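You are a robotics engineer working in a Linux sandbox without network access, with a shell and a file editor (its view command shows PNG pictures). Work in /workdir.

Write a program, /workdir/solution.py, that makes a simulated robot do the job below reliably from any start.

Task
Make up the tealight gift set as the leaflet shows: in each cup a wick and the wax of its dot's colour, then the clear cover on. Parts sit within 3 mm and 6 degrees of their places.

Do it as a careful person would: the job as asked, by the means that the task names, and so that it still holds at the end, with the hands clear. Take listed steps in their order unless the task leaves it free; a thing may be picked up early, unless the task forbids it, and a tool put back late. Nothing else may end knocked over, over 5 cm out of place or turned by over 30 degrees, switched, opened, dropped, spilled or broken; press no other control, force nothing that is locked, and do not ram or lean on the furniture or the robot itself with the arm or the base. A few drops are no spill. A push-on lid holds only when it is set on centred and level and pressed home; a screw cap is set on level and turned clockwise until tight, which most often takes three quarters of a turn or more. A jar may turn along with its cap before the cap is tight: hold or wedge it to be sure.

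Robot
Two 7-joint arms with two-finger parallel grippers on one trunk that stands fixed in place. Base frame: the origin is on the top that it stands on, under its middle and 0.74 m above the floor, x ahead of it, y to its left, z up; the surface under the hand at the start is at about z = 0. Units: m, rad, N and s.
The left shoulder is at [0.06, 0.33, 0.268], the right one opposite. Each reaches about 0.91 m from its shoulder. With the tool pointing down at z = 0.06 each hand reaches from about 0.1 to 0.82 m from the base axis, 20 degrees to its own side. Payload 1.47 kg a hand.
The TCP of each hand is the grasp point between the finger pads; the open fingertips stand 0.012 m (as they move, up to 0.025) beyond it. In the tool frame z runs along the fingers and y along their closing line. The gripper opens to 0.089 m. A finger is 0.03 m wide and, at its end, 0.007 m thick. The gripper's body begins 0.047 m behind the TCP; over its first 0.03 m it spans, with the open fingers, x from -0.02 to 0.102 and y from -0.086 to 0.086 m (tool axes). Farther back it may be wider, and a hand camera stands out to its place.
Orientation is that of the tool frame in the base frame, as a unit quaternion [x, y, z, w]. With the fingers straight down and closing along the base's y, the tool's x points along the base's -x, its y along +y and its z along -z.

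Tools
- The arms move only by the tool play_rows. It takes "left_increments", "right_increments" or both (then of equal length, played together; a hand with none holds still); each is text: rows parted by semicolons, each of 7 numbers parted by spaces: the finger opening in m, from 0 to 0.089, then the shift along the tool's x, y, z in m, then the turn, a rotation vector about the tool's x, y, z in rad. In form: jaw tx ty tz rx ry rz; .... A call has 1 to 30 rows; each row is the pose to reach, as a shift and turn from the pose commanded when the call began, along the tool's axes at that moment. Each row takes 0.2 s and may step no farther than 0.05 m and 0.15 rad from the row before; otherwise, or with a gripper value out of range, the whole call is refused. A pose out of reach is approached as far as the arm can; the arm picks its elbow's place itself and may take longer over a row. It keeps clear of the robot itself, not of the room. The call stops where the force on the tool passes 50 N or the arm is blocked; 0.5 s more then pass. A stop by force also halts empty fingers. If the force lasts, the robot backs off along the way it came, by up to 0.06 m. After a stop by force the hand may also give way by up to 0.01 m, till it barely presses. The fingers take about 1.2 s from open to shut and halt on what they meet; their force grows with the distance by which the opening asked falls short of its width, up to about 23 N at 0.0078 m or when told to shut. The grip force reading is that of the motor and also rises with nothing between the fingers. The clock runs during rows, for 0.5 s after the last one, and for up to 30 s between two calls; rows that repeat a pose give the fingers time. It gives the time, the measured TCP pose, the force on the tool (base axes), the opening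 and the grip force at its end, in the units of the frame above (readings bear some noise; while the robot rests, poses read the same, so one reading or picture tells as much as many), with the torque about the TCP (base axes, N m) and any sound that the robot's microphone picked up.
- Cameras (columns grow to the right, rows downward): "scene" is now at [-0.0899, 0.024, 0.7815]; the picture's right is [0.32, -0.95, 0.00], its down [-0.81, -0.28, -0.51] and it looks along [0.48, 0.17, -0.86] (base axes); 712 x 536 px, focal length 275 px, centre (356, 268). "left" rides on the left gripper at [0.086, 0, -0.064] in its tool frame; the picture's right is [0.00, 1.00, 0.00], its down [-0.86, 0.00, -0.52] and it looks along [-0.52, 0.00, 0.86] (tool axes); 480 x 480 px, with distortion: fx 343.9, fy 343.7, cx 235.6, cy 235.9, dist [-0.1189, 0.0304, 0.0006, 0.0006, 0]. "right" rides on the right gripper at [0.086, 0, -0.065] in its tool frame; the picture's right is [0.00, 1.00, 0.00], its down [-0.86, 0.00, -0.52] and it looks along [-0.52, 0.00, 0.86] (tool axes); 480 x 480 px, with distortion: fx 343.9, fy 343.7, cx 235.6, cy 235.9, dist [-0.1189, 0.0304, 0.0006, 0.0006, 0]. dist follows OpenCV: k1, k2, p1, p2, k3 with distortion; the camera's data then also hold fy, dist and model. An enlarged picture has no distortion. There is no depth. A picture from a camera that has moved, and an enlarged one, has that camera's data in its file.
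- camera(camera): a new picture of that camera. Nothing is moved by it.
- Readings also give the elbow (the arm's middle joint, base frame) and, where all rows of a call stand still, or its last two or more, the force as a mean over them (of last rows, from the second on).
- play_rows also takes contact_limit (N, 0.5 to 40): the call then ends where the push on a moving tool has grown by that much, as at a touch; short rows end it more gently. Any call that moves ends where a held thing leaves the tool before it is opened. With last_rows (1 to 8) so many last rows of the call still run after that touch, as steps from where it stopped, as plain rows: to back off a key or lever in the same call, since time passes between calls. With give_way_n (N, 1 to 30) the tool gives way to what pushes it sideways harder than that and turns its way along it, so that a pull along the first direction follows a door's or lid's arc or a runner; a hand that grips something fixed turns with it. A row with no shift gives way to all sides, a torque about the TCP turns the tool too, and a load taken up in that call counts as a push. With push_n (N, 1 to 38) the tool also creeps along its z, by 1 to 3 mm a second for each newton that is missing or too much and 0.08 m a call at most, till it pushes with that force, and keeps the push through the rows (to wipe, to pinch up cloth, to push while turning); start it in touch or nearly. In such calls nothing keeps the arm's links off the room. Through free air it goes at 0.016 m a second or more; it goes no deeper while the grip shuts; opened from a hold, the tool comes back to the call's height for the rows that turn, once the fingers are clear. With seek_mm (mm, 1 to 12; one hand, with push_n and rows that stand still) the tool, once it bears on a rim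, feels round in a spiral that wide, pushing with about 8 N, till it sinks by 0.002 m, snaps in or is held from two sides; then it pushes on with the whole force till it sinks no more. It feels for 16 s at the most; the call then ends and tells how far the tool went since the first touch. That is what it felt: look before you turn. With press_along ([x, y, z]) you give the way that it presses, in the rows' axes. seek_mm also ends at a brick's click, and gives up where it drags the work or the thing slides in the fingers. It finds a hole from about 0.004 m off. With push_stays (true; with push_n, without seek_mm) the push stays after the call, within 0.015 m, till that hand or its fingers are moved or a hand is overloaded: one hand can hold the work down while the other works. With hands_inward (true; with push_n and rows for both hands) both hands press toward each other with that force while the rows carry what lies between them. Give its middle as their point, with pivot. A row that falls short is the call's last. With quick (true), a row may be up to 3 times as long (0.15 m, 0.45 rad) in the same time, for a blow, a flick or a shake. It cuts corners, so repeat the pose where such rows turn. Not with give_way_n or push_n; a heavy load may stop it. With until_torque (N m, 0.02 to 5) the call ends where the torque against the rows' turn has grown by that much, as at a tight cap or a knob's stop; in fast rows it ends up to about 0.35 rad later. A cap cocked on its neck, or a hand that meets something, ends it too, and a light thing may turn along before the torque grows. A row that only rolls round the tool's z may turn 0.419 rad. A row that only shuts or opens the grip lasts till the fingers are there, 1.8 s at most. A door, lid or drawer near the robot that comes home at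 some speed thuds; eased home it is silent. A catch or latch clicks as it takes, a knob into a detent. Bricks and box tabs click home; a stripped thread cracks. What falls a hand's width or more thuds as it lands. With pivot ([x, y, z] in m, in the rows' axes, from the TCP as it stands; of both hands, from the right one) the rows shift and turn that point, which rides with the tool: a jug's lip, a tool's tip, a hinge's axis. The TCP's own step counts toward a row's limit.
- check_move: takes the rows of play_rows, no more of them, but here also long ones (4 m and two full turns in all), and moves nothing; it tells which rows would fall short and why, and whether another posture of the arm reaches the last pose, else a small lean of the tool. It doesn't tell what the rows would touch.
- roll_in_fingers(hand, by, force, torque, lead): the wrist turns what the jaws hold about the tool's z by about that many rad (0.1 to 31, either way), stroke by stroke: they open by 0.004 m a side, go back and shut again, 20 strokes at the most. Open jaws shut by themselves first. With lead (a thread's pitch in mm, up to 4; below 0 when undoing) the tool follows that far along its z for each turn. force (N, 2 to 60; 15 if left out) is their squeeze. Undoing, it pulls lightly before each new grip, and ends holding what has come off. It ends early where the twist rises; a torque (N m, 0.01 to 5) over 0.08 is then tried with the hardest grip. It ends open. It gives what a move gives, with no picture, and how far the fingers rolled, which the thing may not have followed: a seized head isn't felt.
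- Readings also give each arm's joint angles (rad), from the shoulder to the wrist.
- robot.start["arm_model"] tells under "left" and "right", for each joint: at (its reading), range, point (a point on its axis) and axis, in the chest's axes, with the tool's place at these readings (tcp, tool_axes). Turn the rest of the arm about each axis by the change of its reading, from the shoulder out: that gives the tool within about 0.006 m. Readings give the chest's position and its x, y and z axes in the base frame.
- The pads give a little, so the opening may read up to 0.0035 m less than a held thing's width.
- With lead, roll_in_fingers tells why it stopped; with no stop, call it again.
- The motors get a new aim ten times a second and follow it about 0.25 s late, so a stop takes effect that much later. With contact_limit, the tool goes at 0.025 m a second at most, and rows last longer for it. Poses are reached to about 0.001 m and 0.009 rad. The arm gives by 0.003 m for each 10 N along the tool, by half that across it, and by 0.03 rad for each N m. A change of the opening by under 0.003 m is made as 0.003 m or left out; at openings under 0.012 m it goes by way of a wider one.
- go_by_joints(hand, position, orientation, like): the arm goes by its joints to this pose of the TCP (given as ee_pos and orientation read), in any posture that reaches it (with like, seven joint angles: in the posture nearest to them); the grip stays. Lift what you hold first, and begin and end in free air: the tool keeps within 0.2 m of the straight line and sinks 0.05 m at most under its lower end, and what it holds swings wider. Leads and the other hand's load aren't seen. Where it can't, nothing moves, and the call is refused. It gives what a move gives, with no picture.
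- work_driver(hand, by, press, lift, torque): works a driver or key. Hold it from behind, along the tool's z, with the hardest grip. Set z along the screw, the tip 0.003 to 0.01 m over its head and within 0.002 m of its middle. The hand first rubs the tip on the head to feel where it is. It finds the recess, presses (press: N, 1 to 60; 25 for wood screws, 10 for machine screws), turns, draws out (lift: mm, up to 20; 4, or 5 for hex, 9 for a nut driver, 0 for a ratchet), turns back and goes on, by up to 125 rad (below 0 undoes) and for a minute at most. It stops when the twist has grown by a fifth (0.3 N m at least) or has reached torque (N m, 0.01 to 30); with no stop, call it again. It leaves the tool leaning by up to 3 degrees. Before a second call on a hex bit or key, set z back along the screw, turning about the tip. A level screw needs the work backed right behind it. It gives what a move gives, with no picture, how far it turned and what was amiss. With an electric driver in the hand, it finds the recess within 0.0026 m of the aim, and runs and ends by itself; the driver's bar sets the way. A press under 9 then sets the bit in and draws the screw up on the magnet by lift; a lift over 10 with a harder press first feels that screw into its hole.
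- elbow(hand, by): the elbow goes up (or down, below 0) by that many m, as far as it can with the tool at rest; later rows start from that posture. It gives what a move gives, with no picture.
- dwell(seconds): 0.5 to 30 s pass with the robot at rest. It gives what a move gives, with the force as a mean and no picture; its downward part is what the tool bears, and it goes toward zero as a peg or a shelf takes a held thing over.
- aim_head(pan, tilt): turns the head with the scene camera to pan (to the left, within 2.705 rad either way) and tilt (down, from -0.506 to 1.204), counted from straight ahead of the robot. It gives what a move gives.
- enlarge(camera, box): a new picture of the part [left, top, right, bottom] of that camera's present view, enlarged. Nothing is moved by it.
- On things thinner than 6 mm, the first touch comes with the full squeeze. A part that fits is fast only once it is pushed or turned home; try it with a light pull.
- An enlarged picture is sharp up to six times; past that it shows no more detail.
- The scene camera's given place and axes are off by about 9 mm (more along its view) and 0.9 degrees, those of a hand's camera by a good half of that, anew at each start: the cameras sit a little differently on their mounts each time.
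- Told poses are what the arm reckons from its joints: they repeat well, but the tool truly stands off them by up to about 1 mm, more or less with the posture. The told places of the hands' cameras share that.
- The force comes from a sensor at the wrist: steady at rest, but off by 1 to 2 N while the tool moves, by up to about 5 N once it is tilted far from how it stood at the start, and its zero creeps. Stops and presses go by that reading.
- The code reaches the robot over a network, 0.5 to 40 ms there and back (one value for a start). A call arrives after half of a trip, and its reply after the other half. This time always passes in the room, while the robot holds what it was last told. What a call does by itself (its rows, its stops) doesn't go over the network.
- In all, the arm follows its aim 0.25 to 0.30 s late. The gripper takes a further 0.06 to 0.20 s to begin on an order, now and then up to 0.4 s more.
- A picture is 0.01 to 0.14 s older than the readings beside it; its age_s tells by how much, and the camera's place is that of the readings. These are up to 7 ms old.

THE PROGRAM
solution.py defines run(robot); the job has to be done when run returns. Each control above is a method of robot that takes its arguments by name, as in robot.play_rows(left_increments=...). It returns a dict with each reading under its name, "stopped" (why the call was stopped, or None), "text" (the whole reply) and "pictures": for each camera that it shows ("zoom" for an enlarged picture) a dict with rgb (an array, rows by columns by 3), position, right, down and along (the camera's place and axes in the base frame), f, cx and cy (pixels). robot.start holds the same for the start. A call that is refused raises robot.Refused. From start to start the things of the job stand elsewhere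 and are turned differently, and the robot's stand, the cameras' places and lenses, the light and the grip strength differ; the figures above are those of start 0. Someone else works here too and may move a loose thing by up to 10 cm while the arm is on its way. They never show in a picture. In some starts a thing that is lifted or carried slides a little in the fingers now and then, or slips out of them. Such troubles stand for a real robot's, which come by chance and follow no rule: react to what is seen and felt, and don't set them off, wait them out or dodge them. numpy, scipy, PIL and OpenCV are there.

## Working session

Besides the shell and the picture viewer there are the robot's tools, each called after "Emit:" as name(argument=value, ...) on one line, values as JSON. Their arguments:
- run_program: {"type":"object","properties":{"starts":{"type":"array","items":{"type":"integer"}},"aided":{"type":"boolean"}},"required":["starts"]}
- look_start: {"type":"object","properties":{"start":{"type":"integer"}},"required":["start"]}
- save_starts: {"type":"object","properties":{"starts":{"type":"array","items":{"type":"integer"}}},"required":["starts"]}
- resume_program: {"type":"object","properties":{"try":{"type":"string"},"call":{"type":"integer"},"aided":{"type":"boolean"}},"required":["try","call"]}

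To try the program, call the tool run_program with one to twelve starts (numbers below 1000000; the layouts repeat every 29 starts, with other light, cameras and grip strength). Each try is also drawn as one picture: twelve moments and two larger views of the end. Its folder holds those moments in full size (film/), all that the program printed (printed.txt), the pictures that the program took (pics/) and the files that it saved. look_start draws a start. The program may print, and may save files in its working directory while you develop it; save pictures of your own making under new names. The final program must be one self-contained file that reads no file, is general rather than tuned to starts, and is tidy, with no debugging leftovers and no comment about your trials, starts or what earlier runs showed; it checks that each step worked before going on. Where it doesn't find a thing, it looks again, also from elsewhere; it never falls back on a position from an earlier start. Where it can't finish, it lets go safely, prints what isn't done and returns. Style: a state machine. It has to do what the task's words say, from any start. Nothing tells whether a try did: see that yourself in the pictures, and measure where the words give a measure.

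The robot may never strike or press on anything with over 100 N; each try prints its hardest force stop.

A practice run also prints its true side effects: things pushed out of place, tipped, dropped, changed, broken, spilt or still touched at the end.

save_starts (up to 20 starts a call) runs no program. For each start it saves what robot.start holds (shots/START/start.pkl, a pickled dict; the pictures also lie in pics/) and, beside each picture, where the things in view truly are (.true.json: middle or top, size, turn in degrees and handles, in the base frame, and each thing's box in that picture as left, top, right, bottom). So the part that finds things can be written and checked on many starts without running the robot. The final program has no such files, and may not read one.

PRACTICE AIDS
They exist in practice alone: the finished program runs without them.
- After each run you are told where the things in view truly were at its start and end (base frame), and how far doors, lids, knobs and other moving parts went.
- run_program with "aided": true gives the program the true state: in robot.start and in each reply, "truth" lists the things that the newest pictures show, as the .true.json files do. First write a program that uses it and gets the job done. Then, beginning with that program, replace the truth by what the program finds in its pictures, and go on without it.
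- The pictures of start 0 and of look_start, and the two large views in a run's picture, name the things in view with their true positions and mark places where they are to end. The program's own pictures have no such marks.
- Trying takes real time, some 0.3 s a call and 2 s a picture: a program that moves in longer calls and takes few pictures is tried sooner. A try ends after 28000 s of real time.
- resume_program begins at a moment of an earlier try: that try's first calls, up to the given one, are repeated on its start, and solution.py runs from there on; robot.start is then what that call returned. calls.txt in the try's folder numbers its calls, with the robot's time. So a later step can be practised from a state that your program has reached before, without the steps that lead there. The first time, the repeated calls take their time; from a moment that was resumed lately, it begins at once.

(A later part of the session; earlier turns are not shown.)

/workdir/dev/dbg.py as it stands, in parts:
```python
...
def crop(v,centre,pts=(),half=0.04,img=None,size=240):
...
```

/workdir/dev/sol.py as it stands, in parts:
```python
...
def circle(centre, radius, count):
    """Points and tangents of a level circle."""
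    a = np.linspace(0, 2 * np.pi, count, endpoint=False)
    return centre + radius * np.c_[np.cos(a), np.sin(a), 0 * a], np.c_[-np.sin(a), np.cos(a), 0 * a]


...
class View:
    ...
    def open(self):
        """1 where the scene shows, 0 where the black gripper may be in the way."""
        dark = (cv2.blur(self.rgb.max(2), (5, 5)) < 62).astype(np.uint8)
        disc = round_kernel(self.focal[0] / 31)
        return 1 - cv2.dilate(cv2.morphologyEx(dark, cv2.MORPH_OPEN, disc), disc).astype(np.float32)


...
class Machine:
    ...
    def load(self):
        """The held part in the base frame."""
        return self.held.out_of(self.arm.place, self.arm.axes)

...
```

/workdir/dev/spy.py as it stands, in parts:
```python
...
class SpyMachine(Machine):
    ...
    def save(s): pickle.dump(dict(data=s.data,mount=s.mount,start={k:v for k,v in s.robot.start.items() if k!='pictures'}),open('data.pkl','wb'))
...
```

Emit:
run_program(starts=[332,333,334,335,336,337,338,339,340,341,342,343])

```text
start 332: the program ran to its end; ended at 2271 s after 1365 calls; force stops 0; side effects: none; picture: runs/037_start332/film.png
truly, at the start (base frame, m): tealight holder middle [0.212, 0.187, 0.012], turned 18.0 degrees; deep metal cup middle [0.376, 0.345, 0.019], turned -166.0 degrees; pressed wax blank middle [0.171, 0.048, 0.018], turned -137.0 degrees; deep metal cup middle [0.253, 0.329, 0.016], turned 172.0 degrees; pressed wax blank middle [0.275, -0.107, 0.021], turned -12.0 degrees; deep metal cup middle [0.17, 0.346, 0.019], turned 169.0 degrees; waxed wick middle [0.394, 0.536, 0.019], turned 97.0 degrees; pressed wax blank middle [0.248, 0.048, 0.019], turned -24.0 degrees; deep metal cup middle [0.307, 0.476, 0.019], turned -106.0 degrees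; waxed wick middle [0.391, 0.419, 0.019], turned -65.0 degrees; pressed wax blank middle [0.235, -0.035, 0.021], turned 15.0 degrees; clear cover middle [0.35, -0.077, 0.032], turned -88.0 degrees; gift set leaflet middle [0.532, 0.15, 0.133], turned -94.0 degrees; folded teal t-shirt middle [0.329, -0.379, 0.029], turned -89.0 degrees; folded teal t-shirt middle [0.346, -0.374, 0.009], turned -91.0 degrees; cup board middle [0.264, 0.448, 0.005], turned -87.0 degrees
truly, at the end (base frame, m): tealight holder middle [0.212, 0.187, 0.012], turned 18.0 degrees; deep metal cup middle [0.186, 0.183, 0.026], turned 119.0 degrees; pressed wax blank middle [0.138, 0.167, 0.031], turned 125.0 degrees; deep metal cup middle [0.283, 0.215, 0.026], turned 89.0 degrees; waxed wick middle [0.284, 0.216, 0.038], turned 145.0 degrees; pressed wax blank middle [0.186, 0.183, 0.031], turned -171.0 degrees; deep metal cup middle [0.235, 0.199, 0.026], turned 169.0 degrees; waxed wick middle [0.138, 0.166, 0.038], turned 84.0 degrees; pressed wax blank middle [0.236, 0.199, 0.031], turned 45.0 degrees; deep metal cup middle [0.138, 0.167, 0.026], turned -105.0 degrees; waxed wick middle [0.186, 0.184, 0.038], turned -142.0 degrees; pressed wax blank middle [0.284, 0.215, 0.031], turned -107.0 degrees; clear cover middle [0.211, 0.191, 0.039], turned 18.0 degrees; cup board middle [0.264, 0.448, 0.005], turned -87.0 degrees; gift set leaflet middle [0.532, 0.15, 0.133], turned -94.0 degrees
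the wax at the pink dot: the move was cut short
the wax at the pink dot: the part is not where it was
the wax at the pink dot: the part is not where it was
the wax at the teal dot: the move was cut short
the cup at the teal dot: no such part is in sight
the cup at the teal dot: no such part is in sight
The gift set is made up.

start 333: the program ran to its end; ended at 1494 s after 928 calls; force stops 0; side effects: none; picture: runs/037_start333/film.png
truly, at the start (base frame, m): tealight holder middle [0.286, 0.203, 0.012], turned 164.0 degrees; deep metal cup middle [0.219, 0.366, 0.019], turned -60.0 degrees; pressed wax blank middle [0.224, -0.025, 0.021], turned -126.0 degrees; deep metal cup middle [0.236, 0.457, 0.019], turned 19.0 degrees; pressed wax blank middle [0.294, -0.037, 0.021], turned -65.0 degrees; deep metal cup middle [0.285, 0.372, 0.019], turned 177.0 degrees; waxed wick middle [0.47, 0.466, 0.004], turned 64.0 degrees; pressed wax blank middle [0.242, -0.138, 0.021], turned 167.0 degrees; deep metal cup middle [0.406, 0.325, 0.015], turned -81.0 degrees; pressed wax blank middle [0.305, 0.064, 0.012], turned 158.0 degrees; clear cover middle [0.407, -0.054, 0.032], turned -89.0 degrees; wax board middle [0.325, -0.085, 0.005], turned -90.0 degrees; gift set leaflet middle [0.563, 0.199, 0.133], turned -92.0 degrees; folded teal t-shirt middle [0.379, -0.379, 0.029], turned -89.0 degrees; folded teal t-shirt middle [0.396, -0.374, 0.009], turned -91.0 degrees; cup board middle [0.325, 0.445, 0.005], turned -90.0 degrees
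truly, at the end (base frame, m): tealight holder middle [0.286, 0.203, 0.012], turned 164.0 degrees; deep metal cup middle [0.309, 0.192, 0.026], turned -90.0 degrees; waxed wick middle [0.211, 0.218, 0.038], turned 45.0 degrees; pressed wax blank middle [0.358, 0.178, 0.031], turned -95.0 degrees; deep metal cup middle [0.26, 0.205, 0.026], turned -41.0 degrees; pressed wax blank middle [0.309, 0.191, 0.031], turned -81.0 degrees; deep metal cup middle [0.211, 0.218, 0.026], turned 146.0 degrees; waxed wick middle [0.358, 0.178, 0.038], turned 139.0 degrees; pressed wax blank middle [0.26, 0.205, 0.031], turned -32.0 degrees; deep metal cup middle [0.357, 0.178, 0.026], turned -168.0 degrees; pressed wax blank middle [0.211, 0.218, 0.031], turned -140.0 degrees; clear cover middle [0.285, 0.198, 0.039], turned 164.0 degrees; cup board middle [0.325, 0.445, 0.005], turned -90.0 degrees; gift set leaflet middle [0.563, 0.199, 0.133], turned -92.0 degrees
the wick at the pink dot: the move was cut short
the wax at the purple dot: the part has been moved
the cover: the move was cut short
The gift set is made up.

start 334: the program ran to its end; ended at 1032 s after 676 calls; force stops 0; side effects: none; picture: runs/037_start334/film.png
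truly, at the start (base frame, m): tealight holder middle [0.338, 0.289, 0.012], turned 164.0 degrees; deep metal cup middle [0.387, 0.4, 0.01], turned 19.0 degrees; waxed wick middle [0.376, 0.662, 0.028], turned 103.0 degrees; pressed wax blank middle [0.34, -0.029, 0.021], turned 19.0 degrees; deep metal cup middle [0.223, 0.569, 0.019], turned 159.0 degrees; waxed wick middle [0.338, 0.65, 0.028], turned -8.0 degrees; pressed wax blank middle [0.278, -0.015, 0.021], turned 63.0 degrees; deep metal cup middle [0.423, 0.501, 0.019], turned 5.0 degrees; waxed wick middle [0.222, 0.662, 0.028], turned -179.0 degrees; pressed wax blank middle [0.238, 0.09, 0.021], turned -36.0 degrees; deep metal cup middle [0.363, 0.563, 0.019], turned 91.0 degrees; waxed wick middle [0.421, 0.637, 0.028], turned 38.0 degrees; pressed wax blank middle [0.345, 0.158, 0.016], turned 8.0 degrees; clear cover middle [0.412, 0.02, 0.032], turned -90.0 degrees; wax board middle [0.336, 0.021, 0.005], turned -90.0 degrees; teal t-shirt middle [0.323, 0.834, 0.05], its own corners (two of the hem, then the upper outer ends) [[0.423, 0.791, 0.006], [0.39, 0.809, 0.005], [0.42, 0.874, 0.035], [0.42, 0.859, 0.008]], the middle of its top edge [0.265, 0.856, 0.082], 12% lying open
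truly, at the end (base frame, m): tealight holder middle [0.338, 0.289, 0.012], turned 164.0 degrees; deep metal cup middle [0.41, 0.263, 0.026], turned 12.0 degrees; waxed wick middle [0.312, 0.291, 0.038], turned 72.0 degrees; pressed wax blank middle [0.411, 0.263, 0.031], turned 33.0 degrees; deep metal cup middle [0.361, 0.277, 0.026], turned 114.0 degrees; waxed wick middle [0.41, 0.264, 0.038], turned 82.0 degrees; pressed wax blank middle [0.361, 0.278, 0.031], turned 93.0 degrees; deep metal cup middle [0.312, 0.291, 0.026], turned -71.0 degrees; waxed wick middle [0.264, 0.305, 0.038], turned -126.0 degrees; pressed wax blank middle [0.313, 0.291, 0.031], turned 53.0 degrees; deep metal cup middle [0.263, 0.304, 0.026], turned 46.0 degrees; pressed wax blank middle [0.263, 0.305, 0.031], turned 120.0 degrees; clear cover middle [0.337, 0.284, 0.039], turned 164.0 degrees; gift set leaflet middle [0.608, 0.354, 0.133], turned -88.0 degrees; cup board middle [0.323, 0.56, 0.005], turned -89.0 degrees; wax board middle [0.336, 0.021, 0.005], turned -90.0 degrees
the wick at the teal dot: the move was cut short
The gift set is made up.

start 335: the program ran to its end; ended at 1086 s after 712 calls; force stops 0; side effects: none; picture: runs/037_start335/film.png
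truly, at the start (base frame, m): tealight holder middle [0.329, 0.188, 0.012], turned 23.0 degrees; deep metal cup middle [0.232, 0.356, 0.019], turned -113.0 degrees; pressed wax blank middle [0.304, -0.01, 0.021], turned 114.0 degrees; deep metal cup middle [0.267, 0.475, 0.019], turned -170.0 degrees; waxed wick middle [0.327, 0.52, 0.028], turned -81.0 degrees; pressed wax blank middle [0.245, -0.107, 0.021], turned 24.0 degrees; deep metal cup middle [0.369, 0.311, 0.01], turned 159.0 degrees; pressed wax blank middle [0.32, -0.125, 0.021], turned 90.0 degrees; deep metal cup middle [0.299, 0.387, 0.019], turned -22.0 degrees; pressed wax blank middle [0.242, 0.019, 0.021], turned -165.0 degrees; clear cover middle [0.404, -0.04, 0.032], turned -87.0 degrees; gift set leaflet middle [0.585, 0.172, 0.133], turned -93.0 degrees; wax board middle [0.325, -0.085, 0.005], turned -90.0 degrees; cup board middle [0.325, 0.445, 0.005], turned -90.0 degrees; folded teal t-shirt middle [0.379, -0.379, 0.029], turned -89.0 degrees; folded teal t-shirt middle [0.396, -0.374, 0.009], turned -91.0 degrees
truly, at the end (base frame, m): tealight holder middle [0.329, 0.188, 0.012], turned 23.0 degrees; deep metal cup middle [0.351, 0.202, 0.026], turned -113.0 degrees; pressed wax blank middle [0.257, 0.162, 0.031], turned 165.0 degrees; deep metal cup middle [0.304, 0.183, 0.026], turned 175.0 degrees; waxed wick middle [0.258, 0.162, 0.038], turned -156.0 degrees; pressed wax blank middle [0.304, 0.182, 0.031], turned 54.0 degrees; deep metal cup middle [0.397, 0.223, 0.026], turned 114.0 degrees; pressed wax blank middle [0.351, 0.203, 0.031], turned 105.0 degrees; deep metal cup middle [0.257, 0.162, 0.026], turned -67.0 degrees; waxed wick middle [0.397, 0.222, 0.038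], turned 27.0 degrees; pressed wax blank middle [0.397, 0.223, 0.031], turned 75.0 degrees; clear cover middle [0.328, 0.193, 0.039], turned 23.0 degrees; cup board middle [0.325, 0.445, 0.005], turned -90.0 degrees; gift set leaflet middle [0.585, 0.172, 0.133], turned -93.0 degrees
the wax at the pink dot: the move was cut short
The gift set is made up.

start 336: the program ran to its end; ended at 1052 s after 681 calls; force stops 0; side effects: none; picture: runs/037_start336/film.png
truly, at the start (base frame, m): tealight holder middle [0.276, 0.21, 0.012], turned -37.0 degrees; deep metal cup middle [0.434, 0.434, 0.019], turned 5.0 degrees; pressed wax blank middle [0.321, -0.007, 0.021], turned 174.0 degrees; deep metal cup middle [0.257, 0.445, 0.019], turned -122.0 degrees; waxed wick middle [0.436, 0.332, 0.019], turned 115.0 degrees; pressed wax blank middle [0.249, -0.114, 0.021], turned 87.0 degrees; deep metal cup middle [0.356, 0.389, 0.019], turned 63.0 degrees; waxed wick middle [0.254, 0.524, 0.028], turned 42.0 degrees; pressed wax blank middle [0.245, 0.045, 0.021], turned -142.0 degrees; deep metal cup middle [0.373, 0.454, 0.019], turned 90.0 degrees; waxed wick middle [0.406, 0.547, 0.028], turned 136.0 degrees; pressed wax blank middle [0.262, -0.046, 0.021], turned 90.0 degrees; clear cover middle [0.425, -0.122, 0.032], turned -15.0 degrees; wax board middle [0.326, -0.078, 0.005], turned -93.0 degrees; gift set leaflet middle [0.577, 0.158, 0.133], turned -91.0 degrees; cup board middle [0.333, 0.451, 0.005], turned -90.0 degrees
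truly, at the end (base frame, m): tealight holder middle [0.276, 0.21, 0.012], turned -37.0 degrees; deep metal cup middle [0.34, 0.167, 0.026], turned 5.0 degrees; waxed wick middle [0.34, 0.168, 0.038], turned 132.0 degrees; pressed wax blank middle [0.22, 0.26, 0.031], turned 82.0 degrees; deep metal cup middle [0.3, 0.198, 0.026], turned -167.0 degrees; pressed wax blank middle [0.259, 0.229, 0.031], turned 133.0 degrees; deep metal cup middle [0.219, 0.26, 0.026], turned -57.0 degrees; waxed wick middle [0.219, 0.26, 0.038], turned -5.0 degrees; pressed wax blank middle [0.3, 0.199, 0.031], turned -115.0 degrees; deep metal cup middle [0.259, 0.23, 0.026], turned 73.0 degrees; pressed wax blank middle [0.339, 0.168, 0.031], turned 165.0 degrees; clear cover middle [0.28, 0.214, 0.039], turned -37.0 degrees; cup board middle [0.333, 0.451, 0.005], turned -90.0 degrees; gift set leaflet middle [0.577, 0.158, 0.133], turned -91.0 degrees
the cup at the pink dot: the part has been moved
The gift set is made up.

start 337: the program ran to its end; ended at 2180 s after 1298 calls; force stops 0; side effects: none; picture: runs/037_start337/film.png
truly, at the start (base frame, m): tealight holder middle [0.31, 0.187, 0.012], turned -44.0 degrees; deep metal cup middle [0.221, 0.385, 0.019], turned 157.0 degrees; waxed wick middle [0.346, 0.551, 0.028], turned 21.0 degrees; pressed wax blank middle [0.311, -0.009, 0.021], turned -78.0 degrees; deep metal cup middle [0.265, 0.467, 0.019], turned -150.0 degrees; waxed wick middle [0.465, 0.5, 0.004], turned 64.0 degrees; pressed wax blank middle [0.231, 0.023, 0.021], turned -24.0 degrees; deep metal cup middle [0.348, 0.378, 0.019], turned -136.0 degrees; pressed wax blank middle [0.32, -0.097, 0.021], turned 157.0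 degrees; deep metal cup middle [0.345, 0.464, 0.019], turned -102.0 degrees; waxed wick middle [0.423, 0.563, 0.019], turned -43.0 degrees; pressed wax blank middle [0.246, -0.036, 0.021], turned 94.0 degrees; clear cover middle [0.399, -0.066, 0.032], turned -86.0 degrees; gift set leaflet middle [0.571, 0.21, 0.133], turned -94.0 degrees; wax board middle [0.324, -0.071, 0.005], turned -86.0 degrees; folded teal t-shirt middle [0.379, -0.379, 0.029], turned -89.0 degrees
truly, at the end (base frame, m): tealight holder middle [0.31, 0.187, 0.012], turned -44.0 degrees; deep metal cup middle [0.369, 0.137, 0.026], turned -99.0 degrees; waxed wick middle [0.26, 0.243, 0.038], turned 54.0 degrees; pressed wax blank middle [0.259, 0.244, 0.031], turned 34.0 degrees; deep metal cup middle [0.332, 0.173, 0.026], turned -180.0 degrees; waxed wick middle [0.37, 0.137, 0.038], turned 85.0 degrees; pressed wax blank middle [0.297, 0.208, 0.031], turned 20.0 degrees; deep metal cup middle [0.296, 0.208, 0.026], turned 74.0 degrees; waxed wick middle [0.332, 0.173, 0.038], turned 141.0 degrees; pressed wax blank middle [0.333, 0.173, 0.031], turned -173.0 degrees; deep metal cup middle [0.259, 0.244, 0.026], turned -147.0 degrees; pressed wax blank middle [0.369, 0.137, 0.031], turned 123.0 degrees; clear cover middle [0.314, 0.19, 0.039], turned -44.0 degrees; cup board middle [0.325, 0.445, 0.005], turned -90.0 degrees; gift set leaflet middle [0.641, 0.214, 0.133], turned -94.0 degrees
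the wick at the purple dot: the move was cut short
the wick at the teal dot: no such part is in sight
the wick at the teal dot: the move was cut short
the wick at the teal dot: the fingers met something
the wick at the teal dot: the fingers met something
the wick at the teal dot: the move was cut short
The gift set is made up.

start 338: the program ran to its end; ended at 1297 s after 850 calls; force stops 0; side effects: none; picture: runs/037_start338/film.png
truly, at the start (base frame, m): tealight holder middle [0.302, 0.269, 0.012], turned 165.0 degrees; deep metal cup middle [0.259, 0.409, 0.019], turned 145.0 degrees; waxed wick middle [0.295, 0.602, 0.028], turned -8.0 degrees; pressed wax blank middle [0.319, 0.045, 0.021], turned -91.0 degrees; deep metal cup middle [0.309, 0.476, 0.019], turned -1.0 degrees; waxed wick middle [0.209, 0.59, 0.028], turned 95.0 degrees; pressed wax blank middle [0.297, -0.058, 0.021], turned -71.0 degrees; deep metal cup middle [0.411, 0.389, 0.017], turned -34.0 degrees; waxed wick middle [0.347, 0.603, 0.028], turned -47.0 degrees; pressed wax blank middle [0.346, 0.118, 0.012], turned 27.0 degrees; waxed wick middle [0.316, 0.563, 0.028], turned -175.0 degrees; pressed wax blank middle [0.259, 0.106, 0.017], turned -18.0 degrees; clear cover middle [0.397, -0.03, 0.032], turned -90.0 degrees; teal t-shirt middle [0.323, 0.784, 0.05], its own corners (two of the hem, then the upper outer ends) [[0.423, 0.741, 0.006], [0.39, 0.759, 0.005], [0.42, 0.824, 0.035], [0.42, 0.809, 0.008]], the middle of its top edge [0.265, 0.806, 0.082], 12% lying open; washing basket middle [0.32, 0.79, 0.043], turned -90.0 degrees; wax board middle [0.321, -0.03, 0.005], turned -90.0 degrees
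truly, at the end (base frame, m): tealight holder middle [0.302, 0.269, 0.012], turned 165.0 degrees; deep metal cup middle [0.325, 0.258, 0.026], turned 115.0 degrees; pressed wax blank middle [0.375, 0.244, 0.031], turned -46.0 degrees; deep metal cup middle [0.227, 0.285, 0.026], turned -46.0 degrees; waxed wick middle [0.374, 0.244, 0.038], turned 56.0 degrees; pressed wax blank middle [0.325, 0.257, 0.031], turned -10.0 degrees; deep metal cup middle [0.374, 0.244, 0.026], turned 18.0 degrees; waxed wick middle [0.276, 0.272, 0.038], turned -4.0 degrees; pressed wax blank middle [0.276, 0.271, 0.031], turned 31.0 degrees; deep metal cup middle [0.276, 0.271, 0.026], turned -2.0 degrees; waxed wick middle [0.227, 0.285, 0.038], turned 170.0 degrees; pressed wax blank middle [0.227, 0.285, 0.031], turned 61.0 degrees; clear cover middle [0.301, 0.264, 0.039], turned 164.0 degrees; gift set leaflet middle [0.586, 0.306, 0.133], turned -94.0 degrees; cup board middle [0.319, 0.497, 0.005], turned -85.0 degrees
the cup at the purple dot: the fingers missed the part
the wick at the pink dot: the move was cut short
the wax at the purple dot: the move was cut short
The gift set is made up.

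start 339: the program ran to its end; ended at 1132 s after 734 calls; force stops 0; side effects: none; picture: runs/037_start339/film.png
truly, at the start (base frame, m): tealight holder middle [0.288, 0.164, 0.012], turned -170.0 degrees; deep metal cup middle [0.366, 0.302, 0.01], turned 121.0 degrees; pressed wax blank middle [0.292, 0.023, 0.021], turned 168.0 degrees; deep metal cup middle [0.267, 0.413, 0.019], turned 109.0 degrees; pressed wax blank middle [0.256, -0.121, 0.021], turned 89.0 degrees; deep metal cup middle [0.359, 0.377, 0.019], turned 92.0 degrees; pressed wax blank middle [0.326, -0.122, 0.021], turned 89.0 degrees; deep metal cup middle [0.331, 0.499, 0.019], turned 25.0 degrees; pressed wax blank middle [0.309, -0.05, 0.021], turned 54.0 degrees; clear cover middle [0.407, -0.082, 0.032], turned -91.0 degrees; gift set leaflet middle [0.577, 0.211, 0.133], turned -91.0 degrees; wax board middle [0.331, -0.082, 0.005], turned -91.0 degrees; folded teal t-shirt middle [0.379, -0.379, 0.029], turned -89.0 degrees; folded teal t-shirt middle [0.396, -0.374, 0.009], turned -91.0 degrees; cup board middle [0.317, 0.448, 0.005], turned -88.0 degrees
truly, at the end (base frame, m): tealight holder middle [0.288, 0.164, 0.012], turned -170.0 degrees; deep metal cup middle [0.364, 0.173, 0.026], turned 46.0 degrees; waxed wick middle [0.214, 0.146, 0.038], turned -175.0 degrees; pressed wax blank middle [0.365, 0.174, 0.031], turned 154.0 degrees; deep metal cup middle [0.264, 0.155, 0.026], turned 94.0 degrees; waxed wick middle [0.314, 0.164, 0.038], turned 87.0 degrees; pressed wax blank middle [0.314, 0.164, 0.031], turned 75.0 degrees; deep metal cup middle [0.314, 0.164, 0.026], turned 62.0 degrees; pressed wax blank middle [0.264, 0.155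, 0.031], turned 105.0 degrees; deep metal cup middle [0.215, 0.146, 0.026], turned -49.0 degrees; waxed wick middle [0.364, 0.173, 0.038], turned 110.0 degrees; pressed wax blank middle [0.215, 0.146, 0.031], turned 173.0 degrees; clear cover middle [0.289, 0.159, 0.039], turned -170.0 degrees; cup board middle [0.317, 0.448, 0.005], turned -88.0 degrees; gift set leaflet middle [0.577, 0.211, 0.133], turned -91.0 degrees
the wick at the pink dot: the fingers met something
The gift set is made up.

start 340: the program ran to its end; ended at 1262 s after 799 calls; force stops 0; side effects: none; picture: runs/037_start340/film.png
truly, at the start (base frame, m): tealight holder middle [0.252, 0.283, 0.012], turned 2.0 degrees; waxed wick middle [0.13, 0.606, 0.004], turned 93.0 degrees; pressed wax blank middle [0.204, 0.083, 0.021], turned -31.0 degrees; deep metal cup middle [0.171, 0.483, 0.019], turned 22.0 degrees; waxed wick middle [0.254, 0.603, 0.028], turned -65.0 degrees; pressed wax blank middle [0.27, -0.054, 0.021], turned 123.0 degrees; deep metal cup middle [0.227, 0.399, 0.019], turned -106.0 degrees; waxed wick middle [0.335, 0.609, 0.028], turned -107.0 degrees; pressed wax blank middle [0.21, -0.008, 0.021], turned 81.0 degrees; deep metal cup middle [0.288, 0.497, 0.019], turned 174.0 degrees; waxed wick middle [0.301, 0.611, 0.028], turned 63.0 degrees; pressed wax blank middle [0.327, 0.119, 0.012], turned -34.0 degrees; clear cover middle [0.351, -0.035, 0.032], turned -90.0 degrees; teal t-shirt middle [0.273, 0.784, 0.05], its own corners (two of the hem, then the upper outer ends) [[0.373, 0.741, 0.006], [0.34, 0.759, 0.005], [0.37, 0.824, 0.035], [0.37, 0.809, 0.008]], the middle of its top edge [0.215, 0.806, 0.082], 12% lying open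; washing basket middle [0.27, 0.79, 0.043], turned -90.0 degrees; folded teal t-shirt middle [0.329, -0.329, 0.029], turned -89.0 degrees
truly, at the end (base frame, m): tealight holder middle [0.252, 0.283, 0.012], turned 2.0 degrees; deep metal cup middle [0.226, 0.287, 0.026], turned -8.0 degrees; waxed wick middle [0.329, 0.292, 0.038], turned 112.0 degrees; pressed wax blank middle [0.175, 0.285, 0.031], turned -77.0 degrees; deep metal cup middle [0.328, 0.291, 0.026], turned -23.0 degrees; waxed wick middle [0.175, 0.286, 0.038], turned -35.0 degrees; pressed wax blank middle [0.226, 0.287, 0.031], turned -53.0 degrees; deep metal cup middle [0.277, 0.289, 0.026], turned -135.0 degrees; pressed wax blank middle [0.278, 0.289, 0.031], turned 50.0 degrees; deep metal cup middle [0.175, 0.285, 0.026], turned 174.0 degrees; pressed wax blank middle [0.328, 0.291, 0.031], turned -85.0 degrees; clear cover middle [0.252, 0.288, 0.039], turned 2.0 degrees; gift set leaflet middle [0.545, 0.165, 0.133], turned -95.0 degrees; cup board middle [0.272, 0.503, 0.005], turned -89.0 degrees
the wick at the pink dot: the move was cut short
the cover: the part has been moved
The gift set is made up.

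start 341: the program ran to its end; ended at 1208 s after 757 calls; force stops 0; side effects: none; picture: runs/037_start341/film.png
truly, at the start (base frame, m): tealight holder middle [0.208, 0.141, 0.012], turned 179.0 degrees; deep metal cup middle [0.243, 0.28, 0.017], turned 166.0 degrees; pressed wax blank middle [0.347, 0.02, 0.012], turned 66.0 degrees; deep metal cup middle [0.167, 0.403, 0.019], turned -13.0 degrees; pressed wax blank middle [0.172, -0.003, 0.017], turned 49.0 degrees; deep metal cup middle [0.335, 0.272, 0.015], turned -101.0 degrees; pressed wax blank middle [0.268, -0.098, 0.021], turned -30.0 degrees; deep metal cup middle [0.374, 0.386, 0.019], turned 37.0 degrees; waxed wick middle [0.394, 0.31, 0.019], turned -128.0 degrees; pressed wax blank middle [0.278, 0.004, 0.012], turned -173.0 degrees; clear cover middle [0.351, -0.135, 0.032], turned -90.0 degrees; gift set leaflet middle [0.546, 0.134, 0.133], turned -93.0 degrees; cup board middle [0.275, 0.395, 0.005], turned -90.0 degrees; folded teal t-shirt middle [0.329, -0.429, 0.029], turned -89.0 degrees; folded teal t-shirt middle [0.346, -0.424, 0.009], turned -91.0 degrees; wax board middle [0.275, -0.135, 0.005], turned -90.0 degrees
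truly, at the end (base frame, m): tealight holder middle [0.208, 0.141, 0.012], turned 179.0 degrees; deep metal cup middle [0.285, 0.135, 0.026], turned 72.0 degrees; waxed wick middle [0.284, 0.135, 0.038], turned 131.0 degrees; pressed wax blank middle [0.284, 0.135, 0.031], turned 21.0 degrees; deep metal cup middle [0.183, 0.137, 0.026], turned -28.0 degrees; waxed wick middle [0.132, 0.136, 0.038], turned -5.0 degrees; pressed wax blank middle [0.234, 0.135, 0.031], turned 106.0 degrees; deep metal cup middle [0.234, 0.135, 0.026], turned 166.0 degrees; pressed wax blank middle [0.184, 0.136, 0.031], turned 65.0 degrees; deep metal cup middle [0.132, 0.137, 0.026], turned -98.0 degrees; waxed wick middle [0.233, 0.135, 0.038], turned -158.0 degrees; pressed wax blank middle [0.132, 0.137, 0.031], turned -173.0 degrees; clear cover middle [0.208, 0.136, 0.039], turned 179.0 degrees; cup board middle [0.275, 0.395, 0.005], turned -90.0 degrees; gift set leaflet middle [0.546, 0.134, 0.133], turned -93.0 degrees
the wick at the cream dot: the move was cut short
The gift set is made up.

start 342: the program ran to its end; ended at 918 s after 604 calls; force stops 0; side effects: none; picture: runs/037_start342/film.png
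truly, at the start (base frame, m): tealight holder middle [0.265, 0.143, 0.012], turned -86.0 degrees; deep metal cup middle [0.288, 0.338, 0.019], turned -166.0 degrees; pressed wax blank middle [0.333, -0.086, 0.021], turned -32.0 degrees; deep metal cup middle [0.35, 0.403, 0.019], turned -75.0 degrees; pressed wax blank middle [0.251, -0.14, 0.021], turned 59.0 degrees; deep metal cup middle [0.429, 0.392, 0.019], turned 17.0 degrees; pressed wax blank middle [0.32, -0.175, 0.021], turned 90.0 degrees; deep metal cup middle [0.377, 0.298, 0.019], turned 3.0 degrees; pressed wax blank middle [0.27, -0.022, 0.021], turned -132.0 degrees; clear cover middle [0.401, -0.135, 0.032], turned -90.0 degrees; wax board middle [0.325, -0.135, 0.005], turned -90.0 degrees; gift set leaflet middle [0.594, 0.127, 0.133], turned -84.0 degrees; folded teal t-shirt middle [0.379, -0.429, 0.029], turned -89.0 degrees; folded teal t-shirt middle [0.396, -0.424, 0.009], turned -91.0 degrees; cup board middle [0.326, 0.4, 0.005], turned -83.0 degrees
truly, at the end (base frame, m): tealight holder middle [0.265, 0.143, 0.012], turned -86.0 degrees; deep metal cup middle [0.269, 0.168, 0.026], turned 104.0 degrees; waxed wick middle [0.275, 0.067, 0.038], turned 95.0 degrees; pressed wax blank middle [0.265, 0.219, 0.031], turned -107.0 degrees; deep metal cup middle [0.265, 0.219, 0.026], turned -119.0 degrees; pressed wax blank middle [0.268, 0.168, 0.031], turned 105.0 degrees; deep metal cup middle [0.272, 0.118, 0.026], turned -13.0 degrees; waxed wick middle [0.265, 0.219, 0.038], turned 128.0 degrees; pressed wax blank middle [0.272, 0.117, 0.031], turned 90.0 degrees; deep metal cup middle [0.276, 0.067, 0.026], turned -42.0 degrees; pressed wax blank middle [0.276, 0.067, 0.031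], turned -118.0 degrees; clear cover middle [0.271, 0.143, 0.039], turned -86.0 degrees; cup board middle [0.326, 0.4, 0.005], turned -83.0 degrees; gift set leaflet middle [0.594, 0.127, 0.133], turned -84.0 degrees
The gift set is made up.

start 343: the program ran to its end; ended at 1595 s after 977 calls; force stops 0; side effects: none; picture: runs/037_start343/film.png
truly, at the start (base frame, m): tealight holder middle [0.323, 0.298, 0.012], turned -177.0 degrees; deep metal cup middle [0.318, 0.507, 0.019], turned 156.0 degrees; waxed wick middle [0.375, 0.62, 0.004], turned -5.0 degrees; pressed wax blank middle [0.215, 0.115, 0.012], turned 28.0 degrees; deep metal cup middle [0.219, 0.498, 0.019], turned 98.0 degrees; pressed wax blank middle [0.257, -0.087, 0.021], turned -136.0 degrees; deep metal cup middle [0.289, 0.411, 0.019], turned 140.0 degrees; waxed wick middle [0.333, 0.604, 0.019], turned 12.0 degrees; pressed wax blank middle [0.261, 0.007, 0.021], turned 180.0 degrees; deep metal cup middle [0.391, 0.493, 0.019], turned -36.0 degrees; waxed wick middle [0.405, 0.56, 0.028], turned 53.0 degrees; pressed wax blank middle [0.317, 0.072, 0.021], turned 21.0 degrees; clear cover middle [0.401, -0.035, 0.032], turned -90.0 degrees; wax board middle [0.325, -0.035, 0.005], turned -90.0 degrees; gift set leaflet middle [0.58, 0.254, 0.133], turned -93.0 degrees; folded teal t-shirt middle [0.379, -0.329, 0.029], turned -89.0 degrees
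truly, at the end (base frame, m): tealight holder middle [0.323, 0.298, 0.012], turned -177.0 degrees; deep metal cup middle [0.247, 0.288, 0.026], turned 37.0 degrees; waxed wick middle [0.398, 0.297, 0.038], turned -129.0 degrees; pressed wax blank middle [0.399, 0.297, 0.031], turned 87.0 degrees; deep metal cup middle [0.399, 0.297, 0.026], turned -111.0 degrees; pressed wax blank middle [0.349, 0.294, 0.031], turned -91.0 degrees; deep metal cup middle [0.298, 0.292, 0.026], turned 66.0 degrees; pressed wax blank middle [0.298, 0.292, 0.031], turned -180.0 degrees; deep metal cup middle [0.349, 0.295, 0.026], turned -81.0 degrees; waxed wick middle [0.248, 0.289, 0.038], turned 7.0 degrees; pressed wax blank middle [0.248, 0.288, 0.031], turned 140.0 degrees; clear cover middle [0.324, 0.293, 0.039], turned -177.0 degrees; gift set leaflet middle [0.58, 0.254, 0.133], turned -93.0 degrees; cup board middle [0.307, 0.486, 0.005], turned -95.0 degrees
the cup at the purple dot: the fingers missed the part
the wick at the cream dot: the fingers missed the part
the wick at the pink dot: the move was cut short
The gift set is made up.
```

```bash
cd /workdir/runs; ls 037_start337 037_start337/film; python3 - <<'E'
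from PIL import Image
for s in (332,337):
    print(Image.open(f'/workdir/runs/037_start{s}/film.png').size)
E
ls 037_start337/pics | tail -8; tail -12 037_start337/calls.txt | cut -c1-200
```

```text
037_start337:
calls.txt
film
film.png
pics
printed.txt
solution.py

037_start337/film:
00_0s.png
01_48s.png
02_128s.png
03_203s.png
04_322s.png
05_516s.png
06_712s.png
07_989s.png
08_1244s.png
09_1529s.png
10_1795s.png
11_2180s.png
(1280, 1000)
(1280, 1000)
981_zoom.json
981_zoom.png
984_left.json
984_left.png
985_zoom.json
985_zoom.png
990_left.json
990_left.png
1287 2162.0 s play_rows
1288 2162.9 s play_rows
1289 2164.3 s play_rows
1290 2165.9 s play_rows
1291 2167.3 s play_rows
1292 2168.3 s play_rows
1293 2169.3 s dwell
1294 2169.3 s camera
1295 2173.4 s play_rows
1296 2174.4 s dwell
1297 2174.5 s camera
1298 2179.7 s play_rows
```

View /workdir/runs/037_start337/film.png

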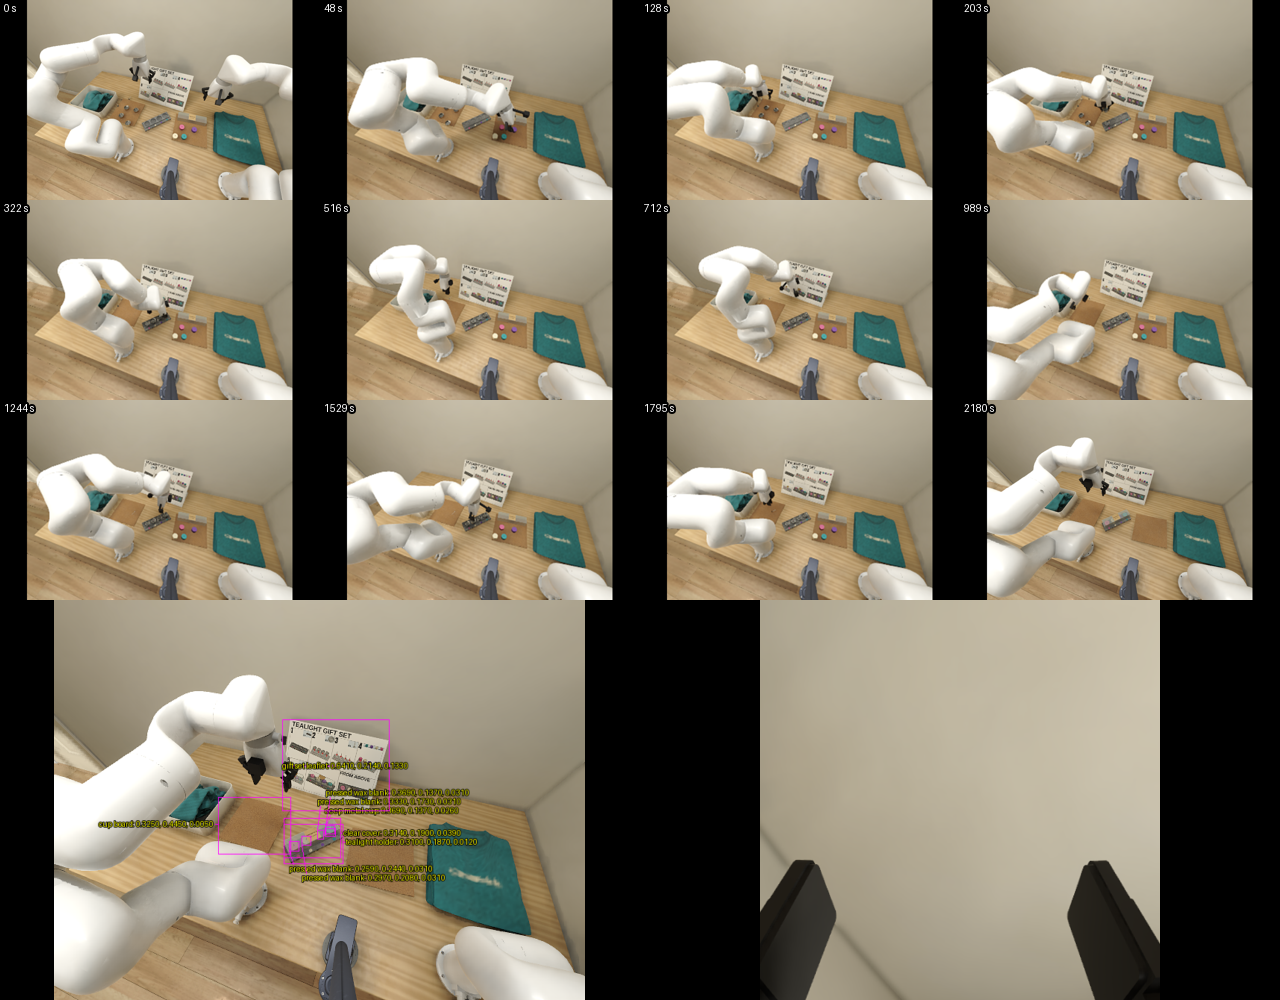

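```bash
cd /workdir/runs/037_start337; python3 - <<'E'
from PIL import Image
import glob,json,re
fs=sorted(glob.glob('film/*.png'))
ims=[Image.open(f).crop((250,120,560,340)) for f in fs]
W,H=ims[0].size
m=Image.new('RGB',(W*4,H*3))
for i,im in enumerate(ims): m.paste(im,(i%4*W,i//4*H))
m.save('/workdir/dev/m.png')
t={int(l.split()[0]):float(l.split()[1]) for l in open('calls.txt') if l[0].isdigit()}
for f in sorted(glob.glob('pics/*_left.json'),key=lambda f:int(re.findall(r'\d+',f)[0])):
    n=int(re.findall(r'\d+',f)[0]); j=json.load(open(f))
    if n in t and 150<t[n]<560: print(n,t[n],[round(x,3) for x in j['position']],[round(x,2) for x in j['along']])
E
head -3 calls.txt; cat printed.txt
```

```text
81 151.9 [0.435, 0.514, 0.19] [-0.45, -0.26, -0.86]
88 160.4 [0.436, 0.514, 0.146] [-0.55, -0.31, -0.77]
98 172.0 [0.353, 0.218, 0.167] [-0.62, 0.17, -0.77]
113 191.6 [0.349, 0.19, 0.197] [-0.45, 0.26, -0.85]
118 198.4 [0.382, 0.316, 0.165] [-0.62, -0.36, -0.7]
122 207.1 [0.438, 0.428, 0.191] [-0.45, -0.25, -0.86]
127 212.4 [0.296, 0.467, 0.19] [0.26, -0.45, -0.86]
134 221.8 [0.326, 0.46, 0.16] [0.13, -0.5, -0.86]
145 232.7 [0.356, 0.147, 0.181] [-0.37, 0.37, -0.85]
159 255.6 [0.347, 0.117, 0.197] [-0.26, 0.45, -0.85]
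164 260.9 [0.386, 0.26, 0.196] [-0.45, -0.26, -0.85]
168 268.3 [0.317, 0.555, 0.192] [-0.26, -0.45, -0.86]
172 273.2 [0.355, 0.414, 0.19] [-0.45, 0.26, -0.85]
179 282.1 [0.367, 0.439, 0.146] [-0.62, 0.16, -0.77]
189 291.3 [0.402, 0.103, 0.169] [-0.45, 0.45, -0.77]
203 316.7 [0.422, 0.119, 0.196] [-0.45, 0.26, -0.85]
207 322.0 [0.383, 0.262, 0.197] [-0.26, -0.45, -0.86]
211 327.7 [0.294, 0.507, 0.16] [-0.36, -0.61, -0.7]
216 333.5 [0.365, 0.385, 0.158] [-0.72, -0.0, -0.7]
222 341.3 [0.339, 0.414, 0.128] [-0.72, -0.19, -0.66]
232 369.3 [0.315, 0.229, 0.152] [0.37, -0.65, -0.67]
246 388.7 [0.369, 0.24, 0.197] [-0.0, -0.51, -0.86]
252 398.2 [0.421, 0.046, 0.196] [-0.26, 0.45, -0.85]
256 403.6 [0.346, 0.446, 0.199] [0.0, 0.52, -0.86]
260 408.8 [0.462, 0.558, 0.2] [-0.45, -0.26, -0.85]
267 416.1 [0.399, 0.458, 0.16] [-0.32, 0.56, -0.76]
276 443.1 [0.344, 0.194, 0.182] [-0.56, 0.32, -0.77]
290 460.6 [0.348, 0.19, 0.208] [-0.45, 0.27, -0.85]
296 468.6 [0.311, 0.333, 0.209] [-0.26, -0.45, -0.86]
300 470.8 [0.424, 0.61, 0.213] [-0.0, -0.24, -0.97]
305 481.1 [0.475, 0.472, 0.191] [-0.26, 0.45, -0.85]
312 490.1 [0.451, 0.459, 0.151] [-0.17, 0.62, -0.77]
321 510.6 [0.247, 0.122, 0.181] [0.32, 0.56, -0.77]
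335 532.9 [0.244, 0.118, 0.209] [0.26, 0.45, -0.86]
339 536.9 [0.387, 0.156, 0.208] [-0.45, 0.26, -0.85]
343 539.9 [0.474, 0.385, 0.177] [-0.26, 0.45, -0.86]
349 547.0 [0.466, 0.603, 0.176] [-0.01, -0.52, -0.86]
355 553.1 [0.469, 0.585, 0.148] [-0.14, -0.51, -0.85]
1 1.2 s elbow
2 2.9 s play_rows
3 5.0 s go_by_joints
the wick at the purple dot: the move was cut short
the wick at the teal dot: no such part is in sight
the wick at the teal dot: the move was cut short
the wick at the teal dot: the fingers met something
the wick at the teal dot: the fingers met something
the wick at the teal dot: the move was cut short
The gift set is made up.
```

View /workdir/dev/m.png

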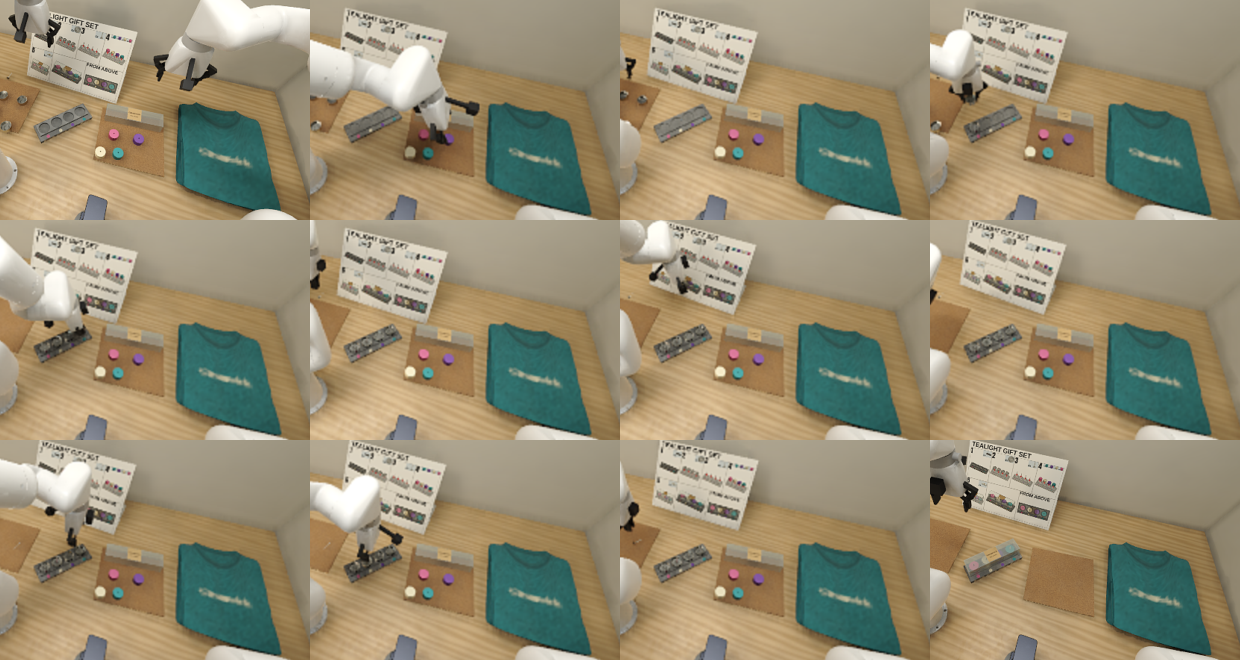

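```bash
cd /workdir/runs/037_start337; python3 - <<'E'
import numpy as np, cv2, json, glob, re
t={int(l.split()[0]):float(l.split()[1]) for l in open('calls.txt') if l[0].isdigit()}
def outline(c):
    a=np.radians(-94); R=np.array([[np.cos(a),-np.sin(a),0],[np.sin(a),np.cos(a),0],[0,0,1]])
    k=np.array([[-1,-1],[1,-1],[1,1],[-1,1],[-1,-1]])*[0.21,0.0965]
    P=np.vstack([np.linspace(k[i],k[i+1],80) for i in range(4)])
    return np.c_[P,0*P[:,0]]@R.T+[*c,0]
out=[]
for f in sorted(glob.glob('pics/*_left.json'),key=lambda f:int(re.findall(r'\d+',f)[0])):
    n=int(re.findall(r'\d+',f)[0]); j=json.load(open(f))
    if n in t and 310<t[n]<560:
        im=cv2.imread(f.replace('json','png')); A=np.array([j['right'],j['down'],j['along']]).T; seen=0
        for c,col in (((0.571,0.21),(0,0,255)),((0.641,0.214),(0,255,0))):
            q=(outline(c)-j['position'])@A; q=q[q[:,2]>0.03]; xy=q[:,:2]/q[:,2:]; xy=xy[(np.abs(xy)<0.9).all(1)]
            r=(xy**2).sum(1,keepdims=True); px=xy*(1-0.1189*r+0.0304*r*r)*j['f']+[j['cx'],j['cy']]
            for p in px:
                if (p>0).all() and (p<480).all(): seen+=1; cv2.circle(im,tuple(p.astype(int).tolist()),3,col,-1)
        if seen>3:
            cv2.putText(im,f'{n} {t[n]:.0f}s',(10,30),0,1,(255,255,255),2); out.append(cv2.resize(im,(300,300)))
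while len(out)%5: out.append(0*out[0])
cv2.imwrite('/workdir/dev/m.png',np.vstack([np.hstack(out[i:i+5]) for i in range(0,len(out),5)]))
E
```

```text
(no output)
```

View /workdir/dev/m.png

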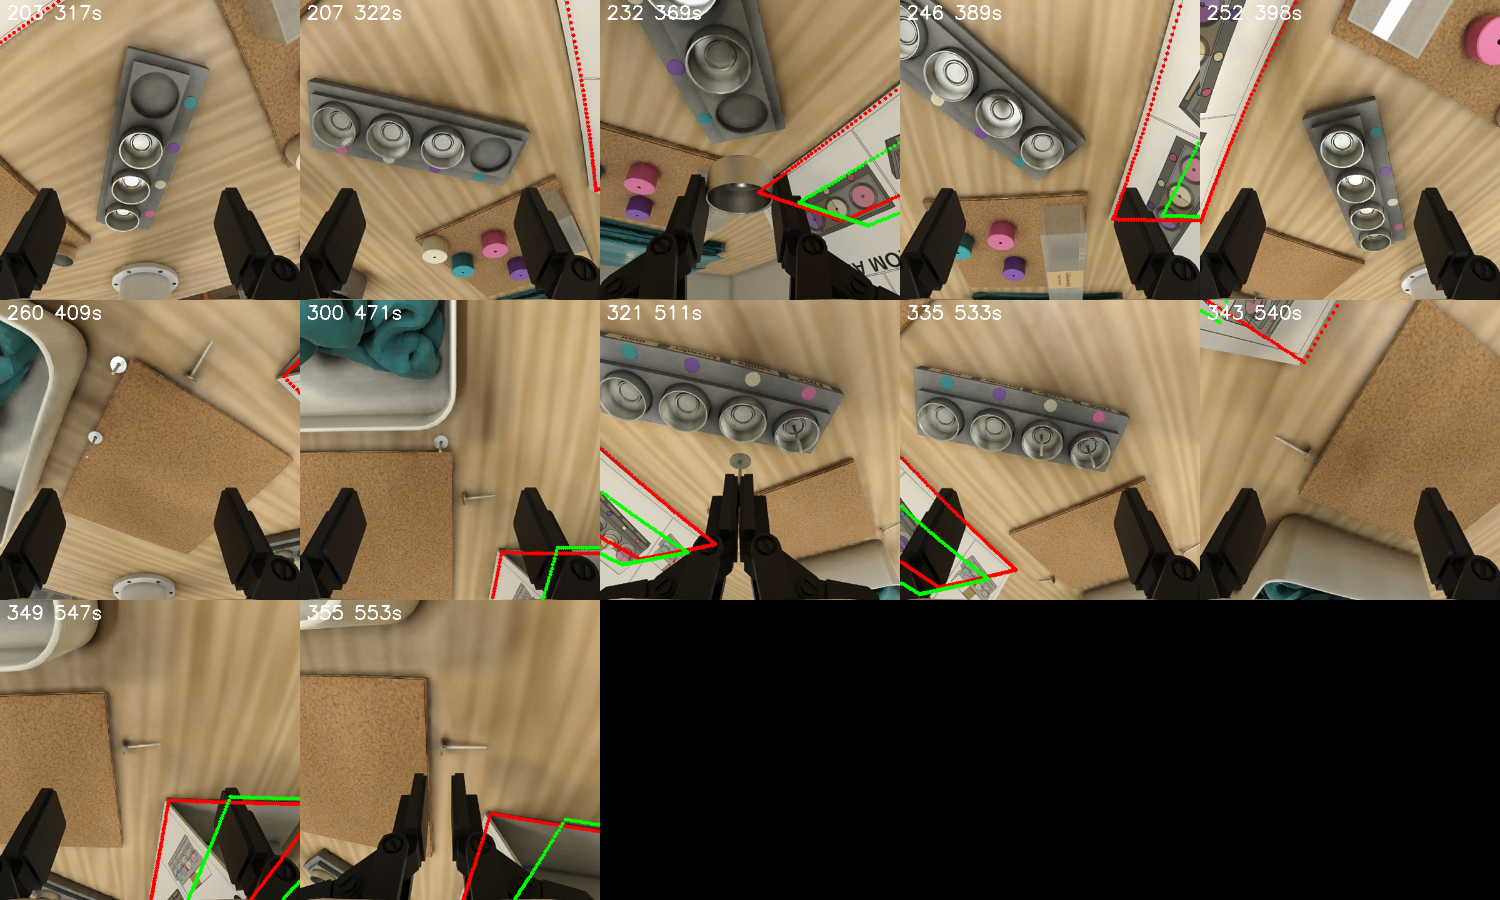

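```bash
cd /workdir/runs/037_start337; cat > /workdir/dev/lf.py <<'E'
import numpy as np, cv2, json, glob, re, sys
t={int(l.split()[0]):float(l.split()[1]) for l in open('calls.txt') if l[0].isdigit()}
a0,a1,k=map(float,sys.argv[1:4])
def outline(c):
    a=np.radians(-94); R=np.array([[np.cos(a),-np.sin(a),0],[np.sin(a),np.cos(a),0],[0,0,1]])
    k=np.array([[-1,-1],[1,-1],[1,1],[-1,1],[-1,-1]])*[0.21,0.0965]
    P=np.vstack([np.linspace(k[i],k[i+1],80) for i in range(4)])
    return np.c_[P,0*P[:,0]]@R.T+[*c,0]
out=[]
for f in sorted(glob.glob('pics/*_left.json'),key=lambda f:int(re.findall(r'\d+',f)[0])):
    n=int(re.findall(r'\d+',f)[0]); j=json.load(open(f))
    if n in t and a0<t[n]<a1:
        im=cv2.imread(f.replace('json','png')); A=np.array([j['right'],j['down'],j['along']]).T; seen=0
        for c,col in (((0.571,0.21),(0,0,255)),((0.641,0.214),(0,255,0))):
            q=(outline(c)-j['position'])@A; q=q[q[:,2]>0.03]; xy=q[:,:2]/q[:,2:]; xy=xy[(np.abs(xy)<0.9).all(1)]
            r=(xy**2).sum(1,keepdims=True); px=xy*(1-0.1189*r+0.0304*r*r)*j['f']+[j['cx'],j['cy']]
            for p in px:
                if (p>0).all() and (p<480).all(): seen+=1; cv2.circle(im,tuple(p.astype(int).tolist()),3,col,-1)
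        if seen>k:
            cv2.putText(im,f'{n} {t[n]:.0f}s',(10,30),0,1,(255,255,255),2); out.append(cv2.resize(im,(240,240)))
print(len(out)); out=out[::-(-len(out)//24)]
while len(out)%6: out.append(0*out[0])
cv2.imwrite('/workdir/dev/m.png',np.vstack([np.hstack(out[i:i+6]) for i in range(0,len(out),6)]))
E
python3 /workdir/dev/lf.py 550 2200 60
```

```text
80
```

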